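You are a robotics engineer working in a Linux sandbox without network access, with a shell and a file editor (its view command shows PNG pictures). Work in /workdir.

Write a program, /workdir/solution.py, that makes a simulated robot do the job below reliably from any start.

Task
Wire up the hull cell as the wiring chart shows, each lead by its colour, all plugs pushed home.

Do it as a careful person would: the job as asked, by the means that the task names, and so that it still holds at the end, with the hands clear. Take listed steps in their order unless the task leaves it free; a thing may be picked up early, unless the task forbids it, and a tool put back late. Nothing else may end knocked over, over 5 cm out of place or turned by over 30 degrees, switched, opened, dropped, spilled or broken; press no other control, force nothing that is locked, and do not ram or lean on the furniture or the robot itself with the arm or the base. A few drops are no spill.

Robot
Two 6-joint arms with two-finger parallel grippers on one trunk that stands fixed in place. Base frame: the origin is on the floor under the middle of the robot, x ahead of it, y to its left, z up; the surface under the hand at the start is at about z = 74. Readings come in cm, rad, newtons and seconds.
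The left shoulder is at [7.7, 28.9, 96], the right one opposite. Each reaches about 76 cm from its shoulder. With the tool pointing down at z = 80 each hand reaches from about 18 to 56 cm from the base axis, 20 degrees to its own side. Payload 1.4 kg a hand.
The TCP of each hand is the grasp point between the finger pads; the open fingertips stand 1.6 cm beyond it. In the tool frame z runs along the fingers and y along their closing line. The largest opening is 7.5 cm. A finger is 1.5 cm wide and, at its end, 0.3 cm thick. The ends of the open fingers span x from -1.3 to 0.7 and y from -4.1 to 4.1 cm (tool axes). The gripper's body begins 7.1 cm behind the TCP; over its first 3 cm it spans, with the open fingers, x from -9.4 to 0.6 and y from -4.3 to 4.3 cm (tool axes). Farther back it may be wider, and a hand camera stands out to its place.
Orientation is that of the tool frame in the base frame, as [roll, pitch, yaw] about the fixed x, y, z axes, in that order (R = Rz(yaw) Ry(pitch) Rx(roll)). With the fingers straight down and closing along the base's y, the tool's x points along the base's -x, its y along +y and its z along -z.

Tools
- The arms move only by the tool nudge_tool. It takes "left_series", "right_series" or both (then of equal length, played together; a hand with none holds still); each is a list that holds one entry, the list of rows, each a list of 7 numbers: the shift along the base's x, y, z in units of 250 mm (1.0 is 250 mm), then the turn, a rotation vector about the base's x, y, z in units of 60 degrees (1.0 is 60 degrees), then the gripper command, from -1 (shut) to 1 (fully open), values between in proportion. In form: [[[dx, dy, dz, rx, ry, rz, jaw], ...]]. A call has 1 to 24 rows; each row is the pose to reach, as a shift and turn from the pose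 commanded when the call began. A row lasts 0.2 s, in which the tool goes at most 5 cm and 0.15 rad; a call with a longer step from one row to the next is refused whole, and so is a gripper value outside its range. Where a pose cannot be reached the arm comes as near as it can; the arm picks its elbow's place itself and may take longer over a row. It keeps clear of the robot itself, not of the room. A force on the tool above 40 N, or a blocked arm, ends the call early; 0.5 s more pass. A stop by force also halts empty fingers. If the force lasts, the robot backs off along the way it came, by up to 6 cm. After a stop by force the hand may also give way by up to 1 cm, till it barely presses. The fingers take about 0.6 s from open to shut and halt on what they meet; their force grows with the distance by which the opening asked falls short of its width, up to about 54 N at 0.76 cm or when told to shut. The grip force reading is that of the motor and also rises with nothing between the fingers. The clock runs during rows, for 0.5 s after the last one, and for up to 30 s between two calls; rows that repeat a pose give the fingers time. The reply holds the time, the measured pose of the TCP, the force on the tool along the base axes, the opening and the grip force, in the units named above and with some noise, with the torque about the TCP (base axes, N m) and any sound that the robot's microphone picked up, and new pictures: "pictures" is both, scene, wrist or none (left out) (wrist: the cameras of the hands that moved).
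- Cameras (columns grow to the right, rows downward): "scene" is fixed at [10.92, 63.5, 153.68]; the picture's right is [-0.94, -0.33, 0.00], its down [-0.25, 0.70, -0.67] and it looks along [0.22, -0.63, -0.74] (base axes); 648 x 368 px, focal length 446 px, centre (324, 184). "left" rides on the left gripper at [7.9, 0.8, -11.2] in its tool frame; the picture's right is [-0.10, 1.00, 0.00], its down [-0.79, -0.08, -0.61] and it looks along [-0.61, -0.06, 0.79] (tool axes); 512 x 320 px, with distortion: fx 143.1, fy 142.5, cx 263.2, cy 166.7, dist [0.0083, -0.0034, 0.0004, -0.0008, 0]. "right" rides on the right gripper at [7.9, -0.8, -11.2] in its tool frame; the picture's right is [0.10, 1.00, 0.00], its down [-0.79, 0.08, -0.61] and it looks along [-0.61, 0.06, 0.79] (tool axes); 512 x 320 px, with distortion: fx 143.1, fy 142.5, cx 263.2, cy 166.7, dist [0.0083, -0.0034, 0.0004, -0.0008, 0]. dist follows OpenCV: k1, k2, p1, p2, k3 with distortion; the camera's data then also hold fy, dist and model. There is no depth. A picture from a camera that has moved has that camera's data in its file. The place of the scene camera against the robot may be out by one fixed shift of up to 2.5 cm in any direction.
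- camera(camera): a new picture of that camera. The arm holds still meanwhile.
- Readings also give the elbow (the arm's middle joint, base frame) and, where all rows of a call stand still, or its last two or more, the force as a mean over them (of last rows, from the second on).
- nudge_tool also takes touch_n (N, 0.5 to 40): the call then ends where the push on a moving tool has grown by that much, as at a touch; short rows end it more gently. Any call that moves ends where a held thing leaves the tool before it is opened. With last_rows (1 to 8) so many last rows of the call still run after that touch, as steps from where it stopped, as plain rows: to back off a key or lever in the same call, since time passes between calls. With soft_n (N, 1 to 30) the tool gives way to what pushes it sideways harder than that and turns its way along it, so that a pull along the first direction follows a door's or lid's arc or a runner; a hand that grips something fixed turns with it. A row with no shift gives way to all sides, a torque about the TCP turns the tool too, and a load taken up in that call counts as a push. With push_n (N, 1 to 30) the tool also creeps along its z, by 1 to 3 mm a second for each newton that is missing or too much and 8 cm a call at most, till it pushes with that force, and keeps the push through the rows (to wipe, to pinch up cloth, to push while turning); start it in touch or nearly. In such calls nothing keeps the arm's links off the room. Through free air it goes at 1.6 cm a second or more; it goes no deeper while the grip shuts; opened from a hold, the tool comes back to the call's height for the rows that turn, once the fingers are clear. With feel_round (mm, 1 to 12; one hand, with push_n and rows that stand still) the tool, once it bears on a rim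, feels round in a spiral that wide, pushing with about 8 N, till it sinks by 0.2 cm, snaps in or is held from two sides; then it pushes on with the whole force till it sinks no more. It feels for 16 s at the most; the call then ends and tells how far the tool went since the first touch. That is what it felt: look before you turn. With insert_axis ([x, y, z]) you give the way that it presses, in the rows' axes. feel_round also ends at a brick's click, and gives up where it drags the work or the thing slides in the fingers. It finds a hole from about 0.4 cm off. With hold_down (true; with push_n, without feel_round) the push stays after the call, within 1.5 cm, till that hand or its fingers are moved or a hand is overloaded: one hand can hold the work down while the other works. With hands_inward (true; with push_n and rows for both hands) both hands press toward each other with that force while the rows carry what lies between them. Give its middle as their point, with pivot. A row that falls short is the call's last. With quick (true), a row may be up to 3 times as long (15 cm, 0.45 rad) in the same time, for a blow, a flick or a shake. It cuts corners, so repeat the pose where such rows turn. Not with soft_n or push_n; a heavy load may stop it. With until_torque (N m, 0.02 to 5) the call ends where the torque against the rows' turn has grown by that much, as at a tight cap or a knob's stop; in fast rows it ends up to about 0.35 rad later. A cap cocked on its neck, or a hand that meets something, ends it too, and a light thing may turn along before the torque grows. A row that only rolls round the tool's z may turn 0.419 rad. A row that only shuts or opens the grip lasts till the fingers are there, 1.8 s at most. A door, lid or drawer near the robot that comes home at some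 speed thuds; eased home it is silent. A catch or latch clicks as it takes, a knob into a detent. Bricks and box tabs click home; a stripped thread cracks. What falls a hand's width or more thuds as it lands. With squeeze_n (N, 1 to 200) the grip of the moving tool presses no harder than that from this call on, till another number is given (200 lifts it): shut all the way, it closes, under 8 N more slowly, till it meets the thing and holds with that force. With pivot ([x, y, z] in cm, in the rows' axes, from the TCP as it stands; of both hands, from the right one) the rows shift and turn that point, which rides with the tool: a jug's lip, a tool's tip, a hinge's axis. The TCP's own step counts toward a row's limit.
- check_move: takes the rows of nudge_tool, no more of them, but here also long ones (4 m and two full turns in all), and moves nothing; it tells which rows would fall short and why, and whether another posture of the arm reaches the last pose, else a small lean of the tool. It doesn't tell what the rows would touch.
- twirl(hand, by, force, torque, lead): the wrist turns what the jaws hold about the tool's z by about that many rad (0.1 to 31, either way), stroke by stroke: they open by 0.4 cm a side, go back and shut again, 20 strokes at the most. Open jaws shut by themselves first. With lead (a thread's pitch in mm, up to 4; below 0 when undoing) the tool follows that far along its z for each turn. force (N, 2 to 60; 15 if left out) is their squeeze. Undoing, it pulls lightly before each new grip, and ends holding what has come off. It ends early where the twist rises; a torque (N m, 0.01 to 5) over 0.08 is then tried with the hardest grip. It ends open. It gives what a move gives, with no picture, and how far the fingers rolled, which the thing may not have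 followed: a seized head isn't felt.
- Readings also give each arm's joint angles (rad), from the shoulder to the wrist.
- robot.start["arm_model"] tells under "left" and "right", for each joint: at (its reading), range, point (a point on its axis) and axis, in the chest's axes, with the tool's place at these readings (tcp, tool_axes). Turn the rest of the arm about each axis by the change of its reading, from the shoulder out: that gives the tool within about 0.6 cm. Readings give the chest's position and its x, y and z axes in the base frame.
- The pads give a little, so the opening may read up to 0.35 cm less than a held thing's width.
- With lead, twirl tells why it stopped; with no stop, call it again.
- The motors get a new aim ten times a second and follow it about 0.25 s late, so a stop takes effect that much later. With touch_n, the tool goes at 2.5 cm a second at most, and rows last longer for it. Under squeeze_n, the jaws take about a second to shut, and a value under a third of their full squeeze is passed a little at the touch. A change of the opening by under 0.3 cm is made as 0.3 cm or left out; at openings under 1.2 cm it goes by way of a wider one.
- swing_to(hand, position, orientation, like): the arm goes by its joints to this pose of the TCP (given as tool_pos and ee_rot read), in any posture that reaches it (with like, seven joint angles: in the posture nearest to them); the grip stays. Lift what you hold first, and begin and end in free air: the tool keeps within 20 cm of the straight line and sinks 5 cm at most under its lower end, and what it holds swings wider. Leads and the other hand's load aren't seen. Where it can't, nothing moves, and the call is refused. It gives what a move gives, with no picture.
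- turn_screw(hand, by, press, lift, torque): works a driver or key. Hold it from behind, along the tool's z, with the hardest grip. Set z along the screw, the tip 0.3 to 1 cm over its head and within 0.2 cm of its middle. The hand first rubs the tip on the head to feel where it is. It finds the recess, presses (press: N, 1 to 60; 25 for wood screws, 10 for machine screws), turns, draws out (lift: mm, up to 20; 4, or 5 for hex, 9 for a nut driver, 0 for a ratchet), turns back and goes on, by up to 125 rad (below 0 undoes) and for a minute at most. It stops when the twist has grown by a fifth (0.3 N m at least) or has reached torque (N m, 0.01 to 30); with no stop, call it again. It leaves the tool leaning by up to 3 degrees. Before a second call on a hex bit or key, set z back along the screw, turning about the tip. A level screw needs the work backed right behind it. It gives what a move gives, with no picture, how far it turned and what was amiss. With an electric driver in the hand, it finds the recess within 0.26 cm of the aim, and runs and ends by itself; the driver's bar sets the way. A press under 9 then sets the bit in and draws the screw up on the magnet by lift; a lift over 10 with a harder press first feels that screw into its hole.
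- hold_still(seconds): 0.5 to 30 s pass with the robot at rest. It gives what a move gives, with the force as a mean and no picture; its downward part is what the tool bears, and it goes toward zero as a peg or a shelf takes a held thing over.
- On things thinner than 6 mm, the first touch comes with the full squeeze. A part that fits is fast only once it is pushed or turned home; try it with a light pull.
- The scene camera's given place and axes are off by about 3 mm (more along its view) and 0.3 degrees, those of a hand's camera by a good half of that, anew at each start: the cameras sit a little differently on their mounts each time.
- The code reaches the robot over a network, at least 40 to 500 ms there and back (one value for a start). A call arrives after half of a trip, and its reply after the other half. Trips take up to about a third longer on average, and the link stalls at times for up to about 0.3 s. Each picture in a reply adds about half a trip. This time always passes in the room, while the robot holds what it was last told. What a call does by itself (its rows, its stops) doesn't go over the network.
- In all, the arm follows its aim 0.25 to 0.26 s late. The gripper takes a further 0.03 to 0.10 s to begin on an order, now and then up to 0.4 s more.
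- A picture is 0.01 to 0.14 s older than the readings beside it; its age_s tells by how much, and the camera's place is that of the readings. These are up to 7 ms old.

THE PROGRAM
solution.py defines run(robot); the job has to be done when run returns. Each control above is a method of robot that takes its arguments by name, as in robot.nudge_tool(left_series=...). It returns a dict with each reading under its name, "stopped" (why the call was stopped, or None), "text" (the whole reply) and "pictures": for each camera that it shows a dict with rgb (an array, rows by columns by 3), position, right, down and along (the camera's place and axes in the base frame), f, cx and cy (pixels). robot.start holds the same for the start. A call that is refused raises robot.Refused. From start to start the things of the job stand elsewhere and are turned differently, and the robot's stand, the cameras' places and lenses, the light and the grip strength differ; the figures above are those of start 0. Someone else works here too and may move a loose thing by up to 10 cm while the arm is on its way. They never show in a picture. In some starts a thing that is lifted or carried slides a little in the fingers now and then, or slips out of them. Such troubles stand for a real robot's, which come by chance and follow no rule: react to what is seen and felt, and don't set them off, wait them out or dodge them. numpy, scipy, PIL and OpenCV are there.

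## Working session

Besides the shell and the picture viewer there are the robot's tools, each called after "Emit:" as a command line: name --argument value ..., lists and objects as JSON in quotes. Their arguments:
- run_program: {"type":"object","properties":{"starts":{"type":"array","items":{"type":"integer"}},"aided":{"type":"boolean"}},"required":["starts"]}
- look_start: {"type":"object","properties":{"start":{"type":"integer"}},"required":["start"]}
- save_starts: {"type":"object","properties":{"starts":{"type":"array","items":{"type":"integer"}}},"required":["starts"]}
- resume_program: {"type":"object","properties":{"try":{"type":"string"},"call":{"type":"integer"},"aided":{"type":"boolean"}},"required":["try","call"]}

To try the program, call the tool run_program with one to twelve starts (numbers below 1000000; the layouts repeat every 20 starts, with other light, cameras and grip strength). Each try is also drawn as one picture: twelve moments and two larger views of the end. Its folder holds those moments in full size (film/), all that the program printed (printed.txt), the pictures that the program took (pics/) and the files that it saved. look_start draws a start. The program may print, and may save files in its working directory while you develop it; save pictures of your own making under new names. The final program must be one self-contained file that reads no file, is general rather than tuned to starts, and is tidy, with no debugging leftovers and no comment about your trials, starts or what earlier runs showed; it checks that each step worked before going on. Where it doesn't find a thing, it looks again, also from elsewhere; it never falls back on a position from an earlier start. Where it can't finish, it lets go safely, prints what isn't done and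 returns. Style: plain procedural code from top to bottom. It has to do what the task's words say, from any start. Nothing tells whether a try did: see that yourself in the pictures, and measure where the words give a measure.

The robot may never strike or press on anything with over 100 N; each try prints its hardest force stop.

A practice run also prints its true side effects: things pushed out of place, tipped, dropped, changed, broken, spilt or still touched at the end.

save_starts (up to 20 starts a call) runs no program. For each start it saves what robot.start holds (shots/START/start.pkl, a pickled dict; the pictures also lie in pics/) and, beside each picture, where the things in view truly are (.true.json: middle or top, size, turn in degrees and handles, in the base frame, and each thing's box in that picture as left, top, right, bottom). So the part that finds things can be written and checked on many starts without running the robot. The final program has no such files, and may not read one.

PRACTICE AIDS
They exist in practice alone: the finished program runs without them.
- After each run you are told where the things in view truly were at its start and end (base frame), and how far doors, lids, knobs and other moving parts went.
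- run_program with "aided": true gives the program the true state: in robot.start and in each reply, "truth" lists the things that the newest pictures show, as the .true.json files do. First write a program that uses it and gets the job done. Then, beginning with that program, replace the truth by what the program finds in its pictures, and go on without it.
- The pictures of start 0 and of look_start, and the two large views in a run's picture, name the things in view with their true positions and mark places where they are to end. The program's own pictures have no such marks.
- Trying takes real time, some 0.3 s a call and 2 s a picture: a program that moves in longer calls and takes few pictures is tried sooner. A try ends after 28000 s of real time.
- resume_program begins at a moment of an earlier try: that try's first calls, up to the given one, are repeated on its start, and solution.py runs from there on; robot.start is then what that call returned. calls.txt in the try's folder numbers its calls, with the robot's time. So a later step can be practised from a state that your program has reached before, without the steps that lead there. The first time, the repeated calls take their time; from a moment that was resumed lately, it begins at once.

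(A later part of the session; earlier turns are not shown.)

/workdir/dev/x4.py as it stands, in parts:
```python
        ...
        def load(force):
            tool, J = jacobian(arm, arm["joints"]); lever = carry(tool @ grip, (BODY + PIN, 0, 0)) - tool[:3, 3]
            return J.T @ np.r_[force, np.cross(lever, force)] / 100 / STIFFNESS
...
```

```bash
cd /workdir; for n in 49 50 61 62 305 306 472 473 536 537 573 574; do grep "^\[$n\]" runs/024_start6/notes.txt | grep -v -E "absorb|TROUBLE|mark|STEP|lag" | cut -c1-140; done; grep -E "^\[22[5-7]\]" runs/024_start14/notes.txt | grep -v -E "absorb|TROUBLE|mark|STEP" | cut -c1-160; grep -B3 "gripped" runs/024_start6/notes.txt | grep " 16 t" | cut -c1-90 | head -8; python - <<'EOF'
import pickle
L=pickle.load(open('/workdir/runs/024_start6/log.pkl','rb'))
print([l for l in L[50][2]['text'].split('\n') if 'stop' in l])
EOF
```

```text
[49]     r 5 t 89.70 [43.77, 9.03, 78.04] F [-0.4, 0.7, 1.9] gap 3.21 0.10  
[50]     r 16 t 90.70 [43.17, 8.79, 76.63] F [-0.9, -0.7, 1.9] gap 3.21 0.10 stopped in row 3 (right hand): the force on the tool passed its
[61] close (np.float64(0.803030303030303), array([-0.05,  0.03,  0.16]), array([ 37.  , -22.7 ,  74.93]), array([0.16, 0.01, 0.05, 0.02, 0.0
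[62]     l 22 t 126.10 [37.82, -21.7, 76.49] F [0.1, -0.6, 1.5] gap 3.24 0.10 stopped in row 17 (left hand): the force on the tool passed it
[305]     r 5 t 824.90 [30.62, 0.91, 83.47] F [0.1, -0.4, -2.3] gap 1.35 50.40  
[306]     r 18 t 828.50 [40.97, -8.36, 84.06] F [-0.9, -0.3, -0.5] gap 1.29 50.00 stopped in row 16 (right hand): the force on the tool pass
[472] close (np.float64(0.84375), array([-0.05, -0.01,  0.32]), array([35.3 , -1.35, 74.95]), array([0.15, 0.01, 0.04, 0.02, 0.01, 0.01]))
[473]     r 20 t 1288.20 [35.96, -2.01, 76.56] F [-0.5, -1.5, 1.3] gap 3.21 0.00 stopped in row 14 (right hand): the force on the tool passe
[536] close (np.float64(0.7121212121212122), array([-0.05,  0.08,  0.23]), array([ 35.72, -12.56,  74.86]), array([0.15, 0.03, 0.05, 0.02, 0
[537]     r 18 t 1441.90 [35.28, -12.87, 76.59] F [-1.5, -0.4, 1.3] gap 3.72 0.10 stopped in row 12 (right hand): the force on the tool pass
[573] close (np.float64(0.8787878787878788), array([-0.05, -0.02,  0.28]), array([31.71, -8.33, 75.  ]), array([0.16, 0.01, 0.06, 0.02, 0.01
[574]     r 19 t 1527.70 [31.35, -8.77, 76.57] F [-0.6, -0.5, 2.0] gap 3.21 0.10 stopped in row 12 (right hand): the force on the tool passe
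[225]     l 15 t 561.50 [35.98, -7.69, 77.23] F [0.7, -2.1, -0.8] gap 3.19 0.20  
[225] settle left [ 0.07 -0.31  0.19] [  0.64   0.89 -10.03   2.77   1.82   1.51]
[226] close (np.float64(0.8125), array([-0.07,  0.04,  0.14]), array([36.89, -9.58, 74.74]), array([0.14, 0.01, 0.06, 0.02, 0.01, 0.01]))
[227]     l 20 t 564.80 [36.0, -8.08, 75.88] F [-2.0, 2.0, 3.0] gap 3.19 0.00 stopped in row 13 (left hand): the force on the tool passed its limit at 40 N (the
[71]     r 16 t 151.00 [45.01, -35.36, 75.71] F [2.8, 2.2, 1.9] gap 3.24 0.20  
['stops so far: 1, the hardest at 40 N', 'stopped in row 3 (right hand): the force on the tool passed its limit at 40 N (the readings are from after the stop); the commanded pose is now the measured one']
```

```bash
cd /workdir; grep -E "^\[(6[1-9]|7[0-9]|8[0-3]|11[7-9]|12[0-8]|19[5-9]|20[0-9])\]" runs/024_start14/notes.txt | grep -E "rub|push|settle" | cut -c1-120; echo;  grep -E "^\[(35[0-9]|36[0-2])\]" runs/024_start6/notes.txt | grep -E "rub|push|settle" | cut -c1-120
```

```text
[61] settle left [0.3  0.07 0.35] [ 2.22 -5.53 -3.01 -2.19  0.35  0.86]
[62] settle left [ 0.25 -0.   -0.12] [ 2.63  2.06 -6.98 -8.06 -3.52  0.72]
[63] settle left [0.36 0.09 0.46] [  0.19  -3.98 -10.14  -6.82  -4.37  -1.49]
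[64] settle left [0.28 0.04 0.07] [  2.24  -0.74 -11.19 -16.32  -4.23   0.16]
[67] rub [0. 0.] [0.02 0.51] [-2.28 -0.09  0.21] [-2.18 -0.15  0.14]
[69] rub [ 0.05 -0.05] [0.1  0.35] [-2.31  0.06 -0.11] [-2.18  0.01 -0.18]
[71] rub [-0.2  -0.05] [-0.05  0.39] [-2.3  -0.06 -0.  ] [-2.15 -0.14 -0.26]
[73] rub [0.25 0.05] [0.14 0.42] [-2.07  0.17  0.27] [-1.62  0.12  0.41]
[74] push 11 [-1.18  0.12  0.46]
[75] push 13 [-1.17  0.13  0.37]
[76] push 15 [-1.05  0.07  0.19]
[77] push 17 [-0.97 -0.09  0.14]
[78] push 19 [-1.    0.05 -0.02]
[79] push 21 [-1.    0.11 -0.07]
[80] push 23 [-0.99  0.12 -0.15]
[81] push 26 [-0.94  0.   -0.15]
[82] push 29 [-0.87  0.08 -0.09]
[117] settle left [0.09 0.1  0.14] [ 0.39 -5.38 -1.37  4.38  1.93 -0.35]
[120] rub [0. 0.] [-0.   -0.09] [-1.46  0.21 -0.12] [-1.3   0.03  0.03]
[122] rub [-0.05  0.  ] [-0.16 -0.01] [-1.46  0.13 -0.29] [-1.33 -0.06 -0.23]
[124] rub [-0.05  0.05] [-0.27  0.19] [-1.4  -0.14  0.45] [-1.09 -0.26  0.44]
[126] rub [-0.05  0.05] [-0.21 -0.05] [-1.15 -0.05  0.26] [-0.82 -0.18  0.4 ]
[128] rub [-0.05  0.  ] [-0.21 -0.2 ] [-0.95 -0.1   0.23] [-0.78 -0.2   0.38]
[196] rub [0. 0.] [ 0.01 -0.07] [-1.35  0.08 -0.36] [-1.26  0.09 -0.43]
[198] rub [0. 0.] [-0.04  0.15] [-1.23  0.04  0.07] [-0.73  0.13  0.09]
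[199] push 11 [-0.25 -0.01  0.1 ]
[200] push 13 [-0.21  0.03  0.08]
[201] push 15 [-0.18  0.03  0.07]
[202] push 17 [-0.16  0.1   0.07]
[203] push 19 [-0.08  0.1   0.04]
[204] push 21 [-0.08  0.1  -0.  ]
[205] push 23 [-0.01  0.1  -0.02]
[206] push 26 [ 0.07  0.07 -0.04]
[207] push 29 [ 0.09  0.07 -0.03]

[350] settle right [-0.11 -0.22  0.03] [-5.11 12.21 -4.21 -0.1   4.06 -0.77]
[351] settle right [ 0.05 -0.05  0.01] [-3.91 13.19 -7.26  4.07  5.41  1.16]
[354] rub [0. 0.] [-0.04 -0.09] [-1.06 -0.07 -0.34] [-0.92 -0.32 -0.2 ]
[356] rub [0. 0.] [0.01 0.11] [-1.03 -0.4  -0.19] [-0.89 -0.54 -0.03]
[358] rub [0. 0.] [0.25 0.23] [-0.99  0.01  0.19] [-0.88 -0.    0.29]
[360] rub [ 0.05 -0.05] [0.27 0.09] [-0.98  0.04 -0.11] [-0.89  0.11 -0.03]
[362] rub [-0.15  0.  ] [0.16 0.15] [-1.05 -0.17 -0.24] [-0.93 -0.45 -0.15]
```

```bash
cd /workdir && ls && wc -l parts/*.py dev/*.py && cat mk.sh && cat parts/a_head.py
```

```text
__pycache__
dev
mk.sh
parts
pics
runs
shots
solution.py
start0
tmp
   241 parts/a_head.py
    21 parts/b_shapes.py
   128 parts/c_vision.py
   158 parts/d_devices.py
   108 parts/e_plugs.py
   199 parts/f_motion.py
    64 parts/g_survey.py
   164 parts/h_plan.py
    98 parts/i_pick.py
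   127 parts/j_insert.py
    57 parts/k_run.py
    63 dev/ba.py
    23 dev/ba2.py
    32 dev/ba3.py
    36 dev/base.py
    50 dev/dbg.py
    21 dev/e1.py
    12 dev/e2.py
    18 dev/e3.py
    17 dev/e4.py
    14 dev/e5.py
     8 dev/full.py
    31 dev/kin.py
    35 dev/lib.py
    16 dev/mont.py
    14 dev/reach.py
    13 dev/t1.py
    42 dev/t10.py
     7 dev/t11.py
    12 dev/t12.py
    28 dev/t13.py
    21 dev/t14.py
    25 dev/t15.py
    12 dev/t16.py
    31 dev/t17.py
    14 dev/t18.py
     9 dev/t19.py
     6 dev/t2.py
    12 dev/t3.py
    18 dev/t4.py
    20 dev/t5.py
    16 dev/t6.py
     8 dev/t7.py
    13 dev/t8.py
    22 dev/t9.py
    27 dev/vis.py
    10 dev/x1.py
    36 dev/x2.py
    21 dev/x3.py
    43 dev/x4.py
    25 dev/x5.py
    12 dev/x6.py
  2258 total
#!/bin/bash
cd /workdir; cat parts/[a-y]_*.py dev/dbg.py dev/$1.py > solution.py; python -m py_compile solution.py
"""Wire up the Hull cell: put both plugs of each lead into the sockets that the chart names.

Lengths are in cm, angles in rad, poses are 4 x 4 matrices in the base frame. A plug's frame has its
origin in the middle of the body and x along the pin. A device's frame has its origin on the table
under the middle of the front panel and x pointing into the device.
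"""
import functools
import itertools

import cv2
import numpy as np
from scipy import ndimage
from scipy.linalg import block_diag
from scipy.optimize import least_squares
from scipy.spatial.transform import Rotation

DEG = np.pi / 180
HANDS = ("left", "right")
SIDE = {"left": 1, "right": -1}
OTHER = {"left": "right", "right": "left"}
TABLE = 74.0

# The wiring chart, left socket first. Each socket is ringed in the colour of its lead.
CHART = {"black": ("MINUS", "CATHODE"), "blue": ("HEAT", "HEATER"),
         "yellow": ("ANODE", "OUT"), "red": ("PLUS", "IN")}
LEAD_LENGTH = {"black": 42.0, "blue": 42.0, "yellow": 34.0, "red": 50.0}
# Depth, width and height of each device.
DEVICES = {"rectifier": (16.0, 18.0, 10.3), "hull cell": (12.0, 17.0, 14.2), "ammeter": (11.0, 12.5, 12.8)}
# Device, ring colour and distance to the left of the panel's middle.
SOCKETS = {"MINUS": ("rectifier", "black", 5.5), "HEAT": ("rectifier", "blue", 0.0),
           "PLUS": ("rectifier", "red", -5.5), "CATHODE": ("hull cell", "black", 5.5),
           "HEATER": ("hull cell", "blue", 0.0), "ANODE": ("hull cell", "yellow", -5.5),
           "OUT": ("ammeter", "yellow", 3.0), "IN": ("ammeter", "red", -3.0)}
SOCKET_HEIGHT = 4.2
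RING_RADIUS = 1.0
BODY = 1.6      # half the length of a plug's body
HALF = 0.7      # half its width
PIN = 1.4       # length of the pin
SLEEVE = 1.2    # length of the sleeve round the cord
SLAB = (np.eye(4), (-20, -44, 79), (16.3, 44, 86))    # the robot's own deck, which overhangs the table

JOINTS = [0, 1, 3, 4, 5, 6]
FRICTION = np.array([0.006, 0.014, 0.006, 0.009, 0.012, 0.006])    # how far each joint trails its aim
STIFFNESS = np.array([80.0, 80.0, 80.0, 20.0, 15.0, 15.0])         # N m per rad
BACKLASH = np.array([0.18, 0.0, 0.0, 0.03, 0.06, 0.08]) * DEG      # how far each joint trails its reading
SLACK = np.array([0.1, 0.12, 0.15, 0.25, 0.3, 0.3]) * DEG          # what is left unexplained in a posture


# ---------------------------------------------------------------- geometry

def turn(vector):
    return cv2.Rodrigues(np.asarray(vector, float))[0]


def turn_vector(rotation):
    return cv2.Rodrigues(np.ascontiguousarray(rotation))[0].ravel()


def pose(position=(0, 0, 0), rotation=np.eye(3)):
    matrix = np.eye(4)
    matrix[:3, :3], matrix[:3, 3] = rotation, position
    return matrix


def flat_pose(x, y, z, yaw):
    return pose((x, y, z), turn((0, 0, yaw)))


def inverse(frame):
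    return pose(-frame[:3, 3] @ frame[:3, :3], frame[:3, :3].T)


def carry(frame, points):
    return np.asarray(points, float) @ frame[:3, :3].T + frame[:3, 3]


def shifted(frame, shift):
    return pose(frame[:3, 3] + shift, frame[:3, :3])


def difference(goal, frame):
    """Shift and rotation vector that take frame to goal."""
    return np.r_[goal[:3, 3] - frame[:3, 3], turn_vector(goal[:3, :3] @ frame[:3, :3].T)]


def distance_between(frame, other):
    return np.linalg.norm(frame[:3, 3] - other[:3, 3])


def between(frame, goal, share):
    step = difference(goal, frame) * share
    return pose(frame[:3, 3] + step[:3], turn(step[3:]) @ frame[:3, :3])


def heading(frame):
    return np.arctan2(frame[1, 0], frame[0, 0])


def wrapped(angle):
    return (angle + np.pi) % (2 * np.pi) - np.pi


def hand_pose(position, yaw=0.0, tilt=0.0, lean=0.0):
    """Fingers down, tilted forward, leant about the forward line, then turned by yaw."""
    return pose(position, turn((0, 0, yaw)) @ turn((lean, 0, 0)) @ turn((0, -tilt, 0)) @ np.diag([-1.0, 1, -1]))


def doubt(*spreads):
    return np.diag(np.square(spreads))


def box_distance(points, box):
    """Signed distance of points from a box given as (frame, low corner, high corner)."""
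    frame, low, high = box
    local = carry(inverse(frame), points)
    out = np.maximum(np.subtract(low, local), np.subtract(local, high))
    return np.linalg.norm(np.maximum(out, 0), axis=-1) + np.minimum(out.max(-1), 0)


def box_hides(eye, points, box):
    """Which points lie behind the box when seen from eye."""
    frame, low, high = box
    start = carry(inverse(frame), eye)
    ray = carry(inverse(frame), points) - start + 1e-9
    a, b = (low - start) / ray, (high - start) / ray
    enter, leave = np.minimum(a, b).max(-1), np.maximum(a, b).min(-1)
    return (enter < leave) & (enter < 1) & (leave > 0)


# ---------------------------------------------------------------- arm model

def forward(arm, joints):
    """Tool pose, and a point on and the direction of each joint's axis."""
    rotation, shift = np.eye(3), np.zeros(3)
    points, axes = np.empty((6, 3)), np.empty((6, 3))
    for j in range(6):
        points[j], axes[j] = rotation @ arm["points"][j] + shift, rotation @ arm["axes"][j]
        step = turn(axes[j] * (joints[j] - arm["at"][j]))
        rotation, shift = step @ rotation, step @ (shift - points[j]) + points[j]
    return pose(shift, rotation) @ arm["tool"], points, axes


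def jacobian(arm, joints):
    tool, points, axes = forward(arm, joints)
    return tool, np.vstack([np.cross(axes, tool[:3, 3] - points).T, axes.T])


def solve(arm, goal, joints):
    """Joint angles that put the tool at goal, starting the search from joints; or None."""
    weight = np.array([0.05, 0.05, 0.05, 1, 1, 1])
    for _ in range(25):
        tool, slope = jacobian(arm, joints)
        error, slope = difference(goal, tool) * weight, slope * weight[:, None]
        if np.abs(error).max() < 1e-4:
            return joints
        step = np.linalg.solve(slope.T @ slope + 3e-4 * np.eye(6), slope.T @ error)
        new = np.clip(joints + step * min(1, 0.7 / np.abs(step).max()), arm["low"] - 0.1, arm["high"] + 0.1)
        if np.abs(new - joints).max() < 0.05 * min(np.abs(error).max(), 0.1):
            return None
        joints = new
    return None


def read_pose(reply, hand):
    return pose(reply[hand + "_tool_pos"], Rotation.from_euler("xyz", reply[hand + "_ee_rot"]).as_matrix())


def new_arm(start, hand):
    model = start["arm_model"][hand]
    chest = pose(start["chest position"], np.array(start["chest axes"]).T)
    axes = np.array(model["axis"])[JOINTS] @ chest[:3, :3].T
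    low, high = np.array(model["range"])[JOINTS].T
    tool_axes = Rotation.from_matrix(np.array(model["tool_axes"]).T).as_matrix()
    picture = start["pictures"][hand]
    camera_axes = np.array([picture["right"], picture["down"], picture["along"]]).T
    camera = pose(picture["position"], Rotation.from_matrix(camera_axes).as_matrix())
    return {"at": np.array(model["at"])[JOINTS], "low": low, "high": high,
            "points": carry(chest, np.array(model["point"])[JOINTS]),
            "axes": axes / np.linalg.norm(axes, axis=1, keepdims=True),
            "tool": chest @ pose(model["tcp"], tool_axes),
            "mount": inverse(read_pose(start, hand)) @ camera,
            "joints": np.array(start[hand + "_joint angles"])[JOINTS],
            "aim": np.array(start[hand + "_joint angles"])[JOINTS], "lash": np.zeros(6), "slack": np.zeros(6),
            "droop": np.zeros(6), "opening": start[hand + "_finger_gap"], "held": None}


def new_job(robot):
    """All that is known. The state holds each arm's joint offsets and shift, and each device's x, y and yaw."""
    spread = np.tile(np.r_[np.array([0.7, 1, 1, 3, 2, 4]) * DEG, 0.7, 0.7, 0.6], 2)
    job = {"robot": robot, "arms": {hand: new_arm(robot.start, hand) for hand in HANDS},
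           "state": np.zeros(27), "covariance": np.diag(np.r_[spread, np.tile([30, 30, 1], 3)] ** 2),
           "found": set(), "plugged": set(), "loose": [], "misses": []}
    take_in(job, robot.start)
    return job


def take_in(job, reply):
    """Store a reply; the joint angles are refined by the tool's pose, which is read more finely."""
    job["reply"] = reply
    for hand, arm in job["arms"].items():
        joints = np.array(reply[hand + "_joint angles"])[JOINTS]
        tool, slope = jacobian(arm, joints)
        weight = np.array([0.3, 0.3, 0.3, 1, 1, 1])
        slope, error = slope * weight[:, None], difference(read_pose(reply, hand), tool) * weight
        joints = joints + np.linalg.solve(slope.T @ slope + 0.1 * np.eye(6), slope.T @ error)
        arm["lash"] = np.clip(arm["lash"] - (joints - arm["joints"]), -BACKLASH, BACKLASH)
        arm["joints"], arm["gap"] = joints, reply[hand + "_finger_gap"]


def arm_part(hand):
    return slice(9 * HANDS.index(hand), 9 * HANDS.index(hand) + 9)


def device_part(device):
    return slice(18 + 3 * list(DEVICES).index(device), 21 + 3 * list(DEVICES).index(device))


def true_pose(job, hand, joints, state):
    errors = state[arm_part(hand)]
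    return shifted(forward(job["arms"][hand], joints + errors[:6])[0], errors[6:])


def tool_pose(job, hand):
    """Where the tool truly is."""
    arm = job["arms"][hand]
    return true_pose(job, hand, arm["joints"] + arm["lash"] + arm["slack"], job["state"])


def device_pose(state, device):
    x, y, yaw = state[device_part(device)]
    return flat_pose(x, y, TABLE, yaw)


def socket_pose(state, socket):
    device, _, offset = SOCKETS[socket]
    return device_pose(state, device) @ pose((0, offset, SOCKET_HEIGHT))


def sockets_of(device):
    return [socket for socket in SOCKETS if SOCKETS[socket][0] == device]
```

```bash
cd /workdir && cat parts/f_motion.py parts/g_survey.py
```

```text
# ---------------------------------------------------------------- moving

class Trouble(Exception):
    """A step didn't work."""


def joints_for(job, hand, goal, near=None, margin=0.04):
    """The readings at which the tool truly is at goal, or None if it is out of reach."""
    arm, errors = job["arms"][hand], job["state"][arm_part(hand)]
    offsets = errors[:6] + arm["slack"]
    if near is None:
        away = goal[:3, 3] - 15 * goal[:3, 2] - arm["points"][0]
        near = np.array([-SIDE[hand] * np.arctan2(away[1], away[0]), 0.6, 1.2, 0.6, np.pi / 2, 0]) - offsets
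    joints = solve(arm, shifted(goal, -errors[6:]), near + offsets)
    if joints is None or (joints - offsets < arm["low"] + margin).any() or (joints - offsets > arm["high"] - margin).any():
        return None
    return joints - offsets


def pose_at(job, hand, joints):
    return true_pose(job, hand, joints + job["arms"][hand]["slack"], job["state"])


@functools.cache
def hand_points(gap):
    """Points all over the fingers, the gripper's body, the wrist and the camera, in the tool frame."""
    gap, shares = max(gap, 2 * HALF), np.linspace(0, 1, 6)[:, None]
    fingers = [a + shares * (b - a) for part in finger_shape(gap) for a, b in itertools.combinations(part, 2)]
    body = list(itertools.product(np.linspace(-9.4, 0.6, 5), np.linspace(-4.6, 4.6, 5), (-7.1, -10.1)))
    wrist = [circle(z, 3.8, 8)[:, ::-1] - (4.4, 0, 0) for z in (-13, -17, -21)]
    camera = list(itertools.product((4.5, 7.2, 9.9), (-2, 0, 2), (-10.3, -13.3)))
    return np.vstack(fingers + [body, camera] + wrist)


def obstacles(job, hand):
    """Boxes that a hand has to keep out of."""
    plugs = [(seated_pose(job, socket), (-BODY - SLEEVE - 1, -HALF, -HALF), (BODY, HALF, HALF))
             for socket in job["plugged"]]
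    other = (tool_pose(job, OTHER[hand]), (-10, -5, -24), (10, 5, 2))
    return device_boxes(job) + plugs + [SLAB, other]


def clearance(tool, points, boxes):
    return min(box_distance(carry(tool, points), box).min() for box in boxes)


def line_to(job, hand, start, goal, joints, margin=0.02):
    """Joint angles along a straight line of the tool, or None."""
    step = difference(goal, start)
    count = int(max(np.linalg.norm(step[:3]) / 2, np.linalg.norm(step[3:]) / 0.1)) + 1
    path = []
    for share in np.arange(1, count + 1) / count:
        joints = joints_for(job, hand, between(start, goal, share), joints, margin)
        if joints is None:
            return None
        path.append(joints)
    return path


def sweep_to(job, hand, start, goal):
    """Joint angles along a straight line of the joints."""
    count = int(np.abs(goal - start).sum() / 0.08) + 1
    return list(start + (goal - start) * (np.arange(1, count + 1) / count)[:, None])


def route(job, hand, goal):
    """A short path to goal that keeps clear of everything known and doesn't stretch the held lead."""
    arm, start = job["arms"][hand], tool_pose(job, hand)
    end = joints_for(job, hand, goal, margin=0.02)
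    if end is None:
        return None
    points, boxes, held = hand_points(arm["opening"]), obstacles(job, hand), arm["held"]
    if held:
        points = np.vstack([points, carry(held["grip"], [(x, 0, -HALF) for x in (-BODY, BODY, BODY + PIN)])])
    ends = [(frame[:3, 3], clearance(frame, points, boxes), carry(frame, points)[:, 2].min() - TABLE)
            for frame in (start, goal)]

    def is_clear(path):
        for joints in path or []:
            tool = pose_at(job, hand, joints)
            gain = [0.15 * np.linalg.norm(tool[:3, 3] - place) - 0.2 for place, _, _ in ends]
            if clearance(tool, points, boxes) < min(2.0, ends[0][1] + gain[0], ends[1][1] + gain[1]):
                return False
            if carry(tool, points)[:, 2].min() - TABLE < min(6.0, ends[0][2] + gain[0], ends[1][2] + gain[1]):
                return False
            if held and held["anchor"] is not None:
                if np.linalg.norm(tool[:3, 3] - held["anchor"]) > max(held["range"], *(
                        np.linalg.norm(place - held["anchor"]) + 1 for place, _, _ in ends)):
                    return False
        return path is not None

    path = line_to(job, hand, start, goal, arm["joints"])
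    if is_clear(path):
        return path
    for height, inward in itertools.product((0, 84, 88, 93, 99, 105), (0, 0.5, 1)):
        ways = [shifted(frame, (inward * (30 - frame[0, 3]), 0, max(height - frame[2, 3], 0))) for frame in (start, goal)]
        rise = line_to(job, hand, start, ways[0], arm["joints"], 0)
        fall = line_to(job, hand, goal, ways[1], end, 0)
        if is_clear(rise) and is_clear(fall):
            for across in (line_to(job, hand, *ways, rise[-1]), sweep_to(job, hand, rise[-1], fall[-1])):
                if is_clear(across):
                    return rise + across + fall[::-1] + [end]
    return None


def nudge(job, hand, steps):
    """Send rows given as shifts and rotation vectors from the pose now commanded."""
    jaw = job["arms"][hand]["opening"] / 3.75 - 1
    rows = [[*map(float, step[:3] / 25), *map(float, step[3:] / (60 * DEG)), float(np.clip(jaw, -1, 1))] for step in steps]
    take_in(job, job["robot"].nudge_tool(**{hand + "_series": [rows]}))
    if job["reply"]["stopped"]:
        job["arms"][hand]["aim"] = job["arms"][hand]["joints"]
        raise Trouble("the arm was stopped: " + str(job["reply"]["stopped"]))


def drive(job, hand, aims):
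    """Give the joints these aims one after another."""
    arm = job["arms"][hand]
    rows, frames = [arm["aim"]], [forward(arm, arm["aim"])[0]]
    for aim in aims + aims[-1:]:
        step, last = difference(forward(arm, aim)[0], frames[-1]), rows[-1]
        count = int(max(np.linalg.norm(step[:3]) / 4.5, np.linalg.norm(step[3:]) / 0.135)) + 1
        rows += [last + (aim - last) * k / count for k in range(1, count + 1)]
        frames += [forward(arm, row)[0] for row in rows[-count:]]
    for first in range(0, len(rows) - 1, 24):
        nudge(job, hand, [difference(frame, frames[first]) for frame in frames[first + 1:first + 25]])
    arm["aim"] = aims[-1]


def follow(job, hand, path):
    """Run along joint angles; each joint is aimed past its goal by what friction and play will take."""
    arm = job["arms"][hand]
    aims, joints, lead = [], arm["joints"] + arm["lash"], np.clip(arm["aim"] - arm["joints"], -FRICTION, FRICTION)
    for goal in path:
        moves = np.abs(goal - joints) > 0.0015
        lead = np.where(moves, np.sign(goal - joints) * (FRICTION + BACKLASH), lead)
        joints = np.where(moves, goal, joints)
        aims.append(joints + lead)
    drive(job, hand, aims)
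    note("lag", hand, (arm["aim"] - arm["joints"]) * 1e3)


def slide(job, hand, goal):
    """Go in a straight line, as far as it is in reach."""
    start = tool_pose(job, hand)
    for share in (1, 0.8, 0.6, 0.4):
        path = line_to(job, hand, start, between(start, goal, share), job["arms"][hand]["joints"], 0)
        if path is not None:
            return follow(job, hand, path)
    return None


def travel(job, hand, goal):
    path = route(job, hand, goal)
    if path is None:
        raise Trouble("there is no clear way")
    follow(job, hand, path)
    if distance_between(tool_pose(job, hand), goal) > 3:
        raise Trouble("the hand didn't get there")


def shake(job, hand, middle, rows=10, ramp=1):
    """Aim at middle with a slight, dying shake that frees the joints of their friction."""
    start, count = job["arms"][hand]["aim"], np.arange(rows)
    shares, sizes = np.minimum((count + 1) / ramp, 1), np.linspace(2.5, 0.8, rows) * (-1) ** count
    drive(job, hand, [start + (middle - start) * share + size * FRICTION for share, size in zip(shares, sizes)] + [middle])


def settle(job, hand, goal, tolerance):
    """Bring the tool exactly to a nearby goal in free air, and learn how far the joints droop there."""
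    arm = job["arms"][hand]
    joints = joints_for(job, hand, goal, arm["joints"], 0)
    if joints is None:
        raise Trouble("a pose is out of reach")
    if distance_between(tool_pose(job, hand), goal) > 3:
        slide(job, hand, goal)
    for _ in range(4):
        shake(job, hand, joints + arm["droop"], ramp=4)
        arm["droop"] = np.clip(arm["droop"] + 0.6 * (joints - arm["joints"]), -2 * FRICTION, 2 * FRICTION)
        note("settle", hand, difference(goal, tool_pose(job, hand))[:3], arm["droop"] * 1e3)
        if distance_between(tool_pose(job, hand), goal) < tolerance:
            return
    if distance_between(tool_pose(job, hand), goal) > 1:
        raise Trouble("the hand didn't get there")


def set_fingers(job, hand, opening):
    job["arms"][hand]["opening"] = opening
    nudge(job, hand, [np.zeros(6)] * 3)


def look(job, hand, search=()):
    """Take a picture with a hand's camera, and learn from the sockets that it shows."""
    view = new_view(job, hand, job["robot"].camera(camera=hand)["pictures"][hand])
    view["sighting"] = sight_sockets(job, view, search)
    seen(job, view)
    return view


# ---------------------------------------------------------------- getting to know the bench

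def rise(job, hand, height=84.0):
    """Lift the hand, slanting away from what stands close by."""
    tool, boxes = tool_pose(job, hand), obstacles(job, hand)
    points, up = hand_points(job["arms"][hand]["opening"]), height - tool[2, 3]
    if up > 1.5:
        goals = [shifted(tool, (slant * up, 0, up)) for slant in (0, 0.4, -0.4, 0.8, -0.8)]
        slide(job, hand, max(goals, key=lambda goal: min(
            [1.5] + [clearance(between(tool, goal, share), points, boxes) for share in (0.3, 0.6, 1)])))


def park(job, hand):
    if SIDE[hand] * tool_pose(job, hand)[1, 3] < 40 or tool_pose(job, hand)[2, 3] < 97:
        rise(job, hand)
        travel(job, hand, hand_pose((27, 44 * SIDE[hand], 101), -20 * DEG * SIDE[hand]))


def look_from(job, hand, goal, search=()):
    """The view from goal, or None if the hand can't get there."""
    park(job, OTHER[hand])
    try:
        rise(job, hand)
        job["arms"][hand]["opening"] = 7.5
        travel(job, hand, goal)
    except Trouble as trouble:
        note("look_from", trouble)
        return None
    return look(job, hand, search)


def survey(job):
    """Find the devices, and by the sight of their sockets from many postures how the arms truly stand."""
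    prior, covariance, sightings = job["state"].copy(), job["covariance"], []
    for hand in HANDS:
        for x, y, z, yaw, tilt in ((30, 12, 94, 0, 45), (32, -10, 94, -10, 40), (32, 0, 96, -30, 25),
                                   (34, 16, 94, 25, 35), (35, 14, 85, -25, 45), (35, -6, 85, 0, 45),
                                   (32, -14, 88, -55, 40)):
            view = look_from(job, hand, hand_pose((x, y * SIDE[hand], z), yaw * SIDE[hand] * DEG, tilt * DEG), DEVICES)
            if view:
                sightings.append(view["sighting"])
    if len(job["found"]) < len(DEVICES):
        raise Trouble("a device is not to be seen")
    absorb(job, sightings, np.r_[prior[:18], job["state"][18:]], covariance)


def missing_plugs(job):
    return sum(max(len(free_sockets(job, colour)) - sum(plug["colour"] == colour for plug in job["loose"]), 0)
               for colour in CHART)


def search_table(job, rounds):
    """Look over the table, each round from other places, till no plug is missing."""
    first = min(HANDS, key=lambda hand: SIDE[hand] * tool_pose(job, hand)[1, 3])
    x, z, tilt, swing = ((33, 88, 0, 0), (36, 86, 10, -40), (29, 91, -10, 30), (40, 92, 0, -70))[rounds % 4]
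    for hand in (first, OTHER[first]):
        for y in (8, 24, 40):
            view = look_from(job, hand, hand_pose((x, y * SIDE[hand], z), swing * SIDE[hand] * DEG, tilt * DEG))
            if view:
                note_plugs(job, view)
            if not missing_plugs(job):
                return
```

```bash
cd /workdir && cat parts/h_plan.py parts/i_pick.py
```

```text
# ---------------------------------------------------------------- choosing what to do next

def new_grip(skew, tilt, lean, firm=False, back=False, high=0.0):
    """A way to take a plug. The closing fingers take out the skew; only a firm grip serves for plugging in."""
    return {"skew": skew * DEG, "tilt": tilt * DEG, "lean": lean * DEG, "firm": firm, "back": back, "high": high,
            "opening": 3.2 + abs(skew) / 25, "bite": 0.9 if firm else 0.0,
            "cost": (skew / 25) ** 2 + abs(lean) / 10 + (0 if firm else abs(tilt) / 40 + high)}


def firm_grips():
    return [new_grip(skew, 46, lean, True) for skew in (0, 12, -12, 25, -25) for lean in (0, 15, -15)]


def shifting_grips():
    return [new_grip(skew, tilt, lean, False, back, high) for skew in (0, 20, -20, 40, -40) for tilt in (0, 20, -15, -30, 40)
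            for lean in (0, 15, -15, 30, -30, 40, -40) for back in (False, True) for high in ((0, 0.6) if lean == tilt == 0 else (0,))]


def grasp_pose(plug, grip):
    """The tool's pose with the fingertips astride the plug, and the plug's pose in the tool once they shut."""
    spot, yaw = carry(plug, (-grip["bite"], 0, 0)), heading(plug) + grip["skew"]
    facing = yaw + np.pi * grip["back"]
    tool = hand_pose((0, 0, 0), facing, grip["tilt"], grip["lean"])
    tool = shifted(tool, spot - carry(tool, (-0.3, 0, 1.0)))
    lowest = carry(tool, np.vstack(finger_shape(2 * HALF)))[:, 2].min()
    up = turn((0, 0, facing)) @ turn((grip["lean"], 0, 0))[:, 2]
    tool = shifted(tool, up * (TABLE + grip["high"] - lowest) / up[2])
    pitch = -np.arcsin(plug[2, 0])
    taken = pose(spot, turn((0, 0, facing)) @ turn((grip["lean"], 0, 0)) @ turn((0, 0, yaw - facing)) @ turn((0, pitch, 0)))
    return tool, inverse(tool) @ taken @ pose((grip["bite"], 0, 0))


def lifted(tool, height, ahead=0.0):
    """The tool's pose moved up and forward within the plane between the fingers."""
    onward = np.cross(tool[:3, 1], (0, 0, 1))
    onward /= np.linalg.norm(onward)
    return shifted(tool, ahead * onward + height * np.cross(onward, tool[:3, 1]))


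def hover_pose(tool, grip):
    """Where the camera has a good view of what lies at the fingertips' place."""
    return lifted(tool, 9, 3 * np.sin(max(grip["tilt"], 0)) / np.sin(46 * DEG))


def can_stand(job, hand, tools, gap, margin=0.7):
    """Whether the hand can take all these poses with ease and without touching anything."""
    boxes, joints = obstacles(job, hand)[:-1], None
    if any(clearance(tool, hand_points(gap), boxes) < margin for tool in tools):
        return False
    for tool in tools:
        joints = joints_for(job, hand, tool, joints, 0.06)
        if joints is None or joints[2] < 0.35:
            return False
    return True


def clutter(plug, grip):
    """How much of other things lies where the fingertips come down, from 0 to 1."""
    view, reach = plug["view"], grip["opening"] / 2 + 0.45
    frame = flat_pose(*carry(plug["pose"], (-grip["bite"], 0, 0))[:2], TABLE + 0.3 + grip["high"], heading(plug["pose"]) + grip["skew"])
    worst = 0.0
    for side in (1, -1):
        zone = np.array(list(itertools.product(np.linspace(-1.2, 1.0, 8), side * np.linspace(0.9, reach, 6), [0])))
        pixels = pixels_of(view, carry(frame, zone))
        pixels = pixels[outside(view["covers"] + plug_covers(view, [plug["pose"]]), pixels) > 1.5]
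        if len(pixels) > 6:
            worst = max(worst, np.max([sample(tone, pixels) for tone in view["tone"].values()], axis=0).mean())
    return min(3 * worst, 1) * (0.3 if grip["high"] else 1)


def choose_grip(job, hand, plug, grips, margin=0.7):
    """The cheapest of the grips that the hand can manage, as (cost, grip); or None."""
    misses = [miss for miss in job["misses"] if miss[0] == (hand, plug["colour"]) and distance_between(miss[1], plug["pose"]) < 4]
    costs = [grip["cost"] + (4 * clutter(plug, grip) if "view" in plug else 0)
             + sum((2.5 if miss[2] == grip else 1.5) for miss in misses if miss[2]["firm"] == grip["firm"]) for grip in grips]
    for k in np.argsort(costs, kind="stable"):
        tool = grasp_pose(plug["pose"], grips[k])[0]
        if can_stand(job, hand, [tool, lifted(tool, 3), hover_pose(tool, grips[k])], grips[k]["opening"], margin):
            return costs[k], grips[k]
    return None


def socket_cost(job, hand, socket):
    """How awkward it is for the hand to push a plug into the socket; None if it can't."""
    held = grasp_pose(flat_pose(0, 0, TABLE + HALF, 0), firm_grips()[0])[1]
    joints = None
    for place in ((-6.5, 0, 3), (-2.1, 0, -2), (1, 0, 0)):
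        joints = joints_for(job, hand, seated_pose(job, socket) @ pose(place) @ inverse(held), joints, 0.1)
        if joints is None or joints[2] < 0.7:
            return None
    return 3 * max(1.3 - joints[2], 0) + 1.5 * sum(miss[0] == (hand, socket) for miss in job["misses"])


def ways_to_plug(job, plug, sockets, margin=0.7):
    """The ways to take a plug straight to one of its sockets; sockets holds the cost for each hand and socket."""
    ways, free = [], free_sockets(job, plug["colour"])
    natural = free[0 if plug["pose"][1, 0] > 0 else -1]
    for hand in HANDS:
        costs = [(sockets[hand, socket] + 2.0 * (socket != natural), socket) for socket in free if sockets[hand, socket] is not None]
        choice = choose_grip(job, hand, plug, firm_grips(), margin) if costs else None
        if choice:
            ways.append({"cost": choice[0] + min(costs)[0], "hand": hand, "plug": plug, "grip": choice[1], "socket": min(costs)[1]})
    return ways


def anchor_of(job, colour):
    """Where the cord leaves the lead's other plug if that is plugged in, or None."""
    taken = [socket for socket in CHART[colour] if socket in job["plugged"]]
    return carry(seated_pose(job, taken[0]), (-BODY - SLEEVE - 2, 0, 0)) if taken else None


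def place_for(job, hand, plug, grip, sockets):
    """A pose on the table to which the hand can shift the plug so that it can then be taken firmly; or None."""
    view, anchor, now = plug["view"], anchor_of(job, plug["colour"]), plug["pose"]
    patch, places = np.array(list(itertools.product(np.linspace(-3, 3, 9), np.linspace(-3, 3, 9), [-0.4]))), []
    for x, y, swing in itertools.product(range(27, 48, 4), now[1, 3] + np.arange(-16, 17, 4), (0, 30, -30, 60, -60, 90, -90)):
        frame = flat_pose(x, y, TABLE + HALF, heading(now) + swing * DEG)
        if abs(y) > 33 or distance_between(frame, now) < 4:
            continue
        if anchor is not None and np.linalg.norm(carry(frame, (-6, 0, 0)) - anchor) > LEAD_LENGTH[plug["colour"]] - 9:
            continue
        pixels = pixels_of(view, carry(frame, patch))
        busy = np.max([sample(tone, pixels, 0.1) for tone in view["tone"].values()], axis=0)
        busy = np.where(outside(view["covers"], pixels) > 1, busy, 0.1).mean()
        backward = max((now[:3, 3] - frame[:3, 3]) @ now[:3, 0], 0)
        places.append(((distance_between(frame, now) + backward) / 10 + abs(swing) / 60 + 12 * busy, frame))
    best = (np.inf, None)
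    for cost, frame in sorted(places, key=lambda place: place[0]):
        tool = grasp_pose(frame @ flat_pose(0, 0, 0, -grip["skew"]), grip)[0]
        if cost > best[0]:
            break
        if can_stand(job, hand, [tool, lifted(tool, 7)], grip["opening"], 2):
            for way in ways_to_plug(job, {"colour": plug["colour"], "pose": frame}, sockets, 2.5):
                best = min(best, (cost + 0.5 * way["grip"]["cost"], tool), key=lambda entry: entry[0])
    return best[1]


def plan(job):
    """The next step: a plug, a hand, a grip, and a socket or else a place on the table. None if there is none.

    A begun lead is finished first, and leads near the devices come before those near the robot,
    so that cords are drawn over one another as little as may be.
    """
    sockets = {(hand, socket): socket_cost(job, hand, socket) for hand in HANDS for socket in SOCKETS if socket not in job["plugged"]}
    job["loose"] = [plug for plug in job["loose"] if free_sockets(job, plug["colour"])]
    steps = []
    for plug in job["loose"]:
        middle = np.mean([other["pose"][0, 3] for other in job["loose"] if other["colour"] == plug["colour"]])
        order = -15 if len(free_sockets(job, plug["colour"])) == 1 else -middle / 4 - 0.5 * (plug["pose"][1, 3] > 30)
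        order += 4 * max(0.75 - plug["share"], 0)
        ways = ways_to_plug(job, plug, sockets)
        if min([way["cost"] for way in ways], default=np.inf) > 3.5:
            for hand in HANDS:
                choice = choose_grip(job, hand, plug, shifting_grips())
                if choice:
                    ways.append({"cost": choice[0] + 3.5, "hand": hand, "plug": plug, "grip": choice[1], "socket": None})
        steps += [dict(way, cost=way["cost"] + order) for way in ways]
    for step in sorted(steps, key=lambda step: step["cost"]):
        step["place"] = None if step["socket"] else place_for(job, step["hand"], step["plug"], step["grip"], sockets)
        if step["socket"] or step["place"] is not None:
            return step
    return None


# ---------------------------------------------------------------- picking a plug up and putting it down

def touch_down(job, hand, tool):
    """Lower the fingertips gently from just above till they rest on the table."""
    arm = job["arms"][hand]
    joints = joints_for(job, hand, tool, arm["joints"], 0)
    if joints is None:
        raise Trouble("a pose is out of reach")
    shake(job, hand, joints + arm["droop"], 14, 10)


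def go_to_plug(job, step):
    """Bring the hand over the plug and see it from there. Returns whether it lies as planned."""
    hand, plug, grip = step["hand"], step["plug"], step["grip"]
    park(job, OTHER[hand])
    job["arms"][hand]["opening"] = grip["opening"]
    hover = hover_pose(grasp_pose(plug["pose"], grip)[0], grip)
    if distance_between(tool_pose(job, hand), hover) > 4:
        rise(job, hand)
    travel(job, hand, hover)
    job["loose"] = [other for other in job["loose"] if other is not plug]
    view = look(job, hand)
    note_plugs(job, view)
    for other in job["loose"]:
        if other["view"] is view and other["colour"] == plug["colour"] and distance_between(other["pose"], plug["pose"]) < 2.5:
            tool = grasp_pose(other["pose"], grip)[0]
            step["plug"] = other
            return (abs(wrapped(heading(other["pose"]) - heading(plug["pose"]))) < 25 * DEG
                    and clutter(other, grip) < clutter(plug, grip) + 0.25 and can_stand(job, hand, [tool], grip["opening"], 0.4))
    return False


def pick(job, step):
    """Take the plug that the hand hovers over, and lift it."""
    hand, plug, grip = step["hand"], step["plug"], step["grip"]
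    arm = job["arms"][hand]
    above = 1.8 + grip["opening"] / 2 * abs(np.sin(grip["lean"]))
    settle(job, hand, lifted(grasp_pose(plug["pose"], grip)[0], above), 0.6)
    view = look(job, hand)
    close = fit_plug(view, plug["colour"], plug["pose"], plug["doubt"] + doubt(0.1, 0.3, 0.15, 0.02, 0.02, 0.03),
                     view["covers"], (5, 2.5, 1.5))
    note("close", close and (close["share"], (inverse(plug["pose"]) @ close["pose"])[:3, 3], close["pose"][:3, 3], np.sqrt(np.diag(close["doubt"]))))
    if close is None or close["share"] < 0.35:
        raise Trouble("the plug isn't where it was")
    tool, held = grasp_pose(close["pose"], grip)
    if np.linalg.norm((tool_pose(job, hand) - tool)[:2, 3]) > 0.4:
        settle(job, hand, lifted(tool, above - 0.3), 0.35)
    touch_down(job, hand, lifted(tool, 0.0 if grip["high"] else -0.35))
    error = difference(tool, tool_pose(job, hand))[:3]
    set_fingers(job, hand, 0)
    say("gripped", error, arm["gap"], job["reply"][hand + "_grip_force"])
    if not 1.0 < arm["gap"] < (1.6 if grip["firm"] else 1.9):
        set_fingers(job, hand, grip["opening"])
        raise Trouble("the fingers didn't shut on the plug alone")
    along = (tool @ held)[:3, 0] @ error
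    arm["held"] = {"colour": plug["colour"], "grip": held @ pose((along, 0, 0)), "anchor": anchor_of(job, plug["colour"]),
                   "range": LEAD_LENGTH[plug["colour"]] - 4, "from": tool}
    job["loose"] = [other for other in job["loose"] if other is not plug]
    rise(job, hand, 83 if grip["firm"] else 81)
    check_hold(job, hand)


def check_hold(job, hand):
    if job["arms"][hand]["gap"] < 0.9:
        raise Trouble("the plug has slipped out")


def see_held(job, view):
    """Measure how the held plug sits in the fingers."""
    held = job["arms"][view["hand"]]["held"]
    across = 0.01 if held["colour"] == "black" else 0.25    # black doesn't show against the fingers
    best = None
    for pitch, lift in itertools.product((0, 12, -12), (0, -0.5, 0.5)):
        frame = view["tool"] @ held["grip"] @ pose((0, 0, lift), turn((0, pitch * DEG, 0)))
        fit = fit_plug(view, held["colour"], frame, doubt(0.1, across, 0.25, 0.02, 0.07, 0.02), [])
        if fit and (best is None or fit["share"] > best["share"] + 0.05):
            best = fit
        if best and (best["share"] > 0.55 or held["colour"] == "black"):
            break
    if best is None:
        raise Trouble("the held plug is not to be seen")
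    change = inverse(view["tool"] @ held["grip"]) @ best["pose"]
    say("held", best["share"], change[:3, 3], turn_vector(change[:3, :3]) / DEG)
    held["grip"] = held["grip"] @ change


def put_down(job, hand, tool):
    """Lay the held plug on the table with the hand at this pose."""
    arm = job["arms"][hand]
    travel(job, hand, lifted(tool, 5))
    settle(job, hand, lifted(tool, 1.5), 1)
    touch_down(job, hand, lifted(tool, 0.1))
    set_fingers(job, hand, 3.5)
    arm["held"] = None
    slide(job, hand, lifted(tool, 10))
    note_plugs(job, look(job, hand))
```

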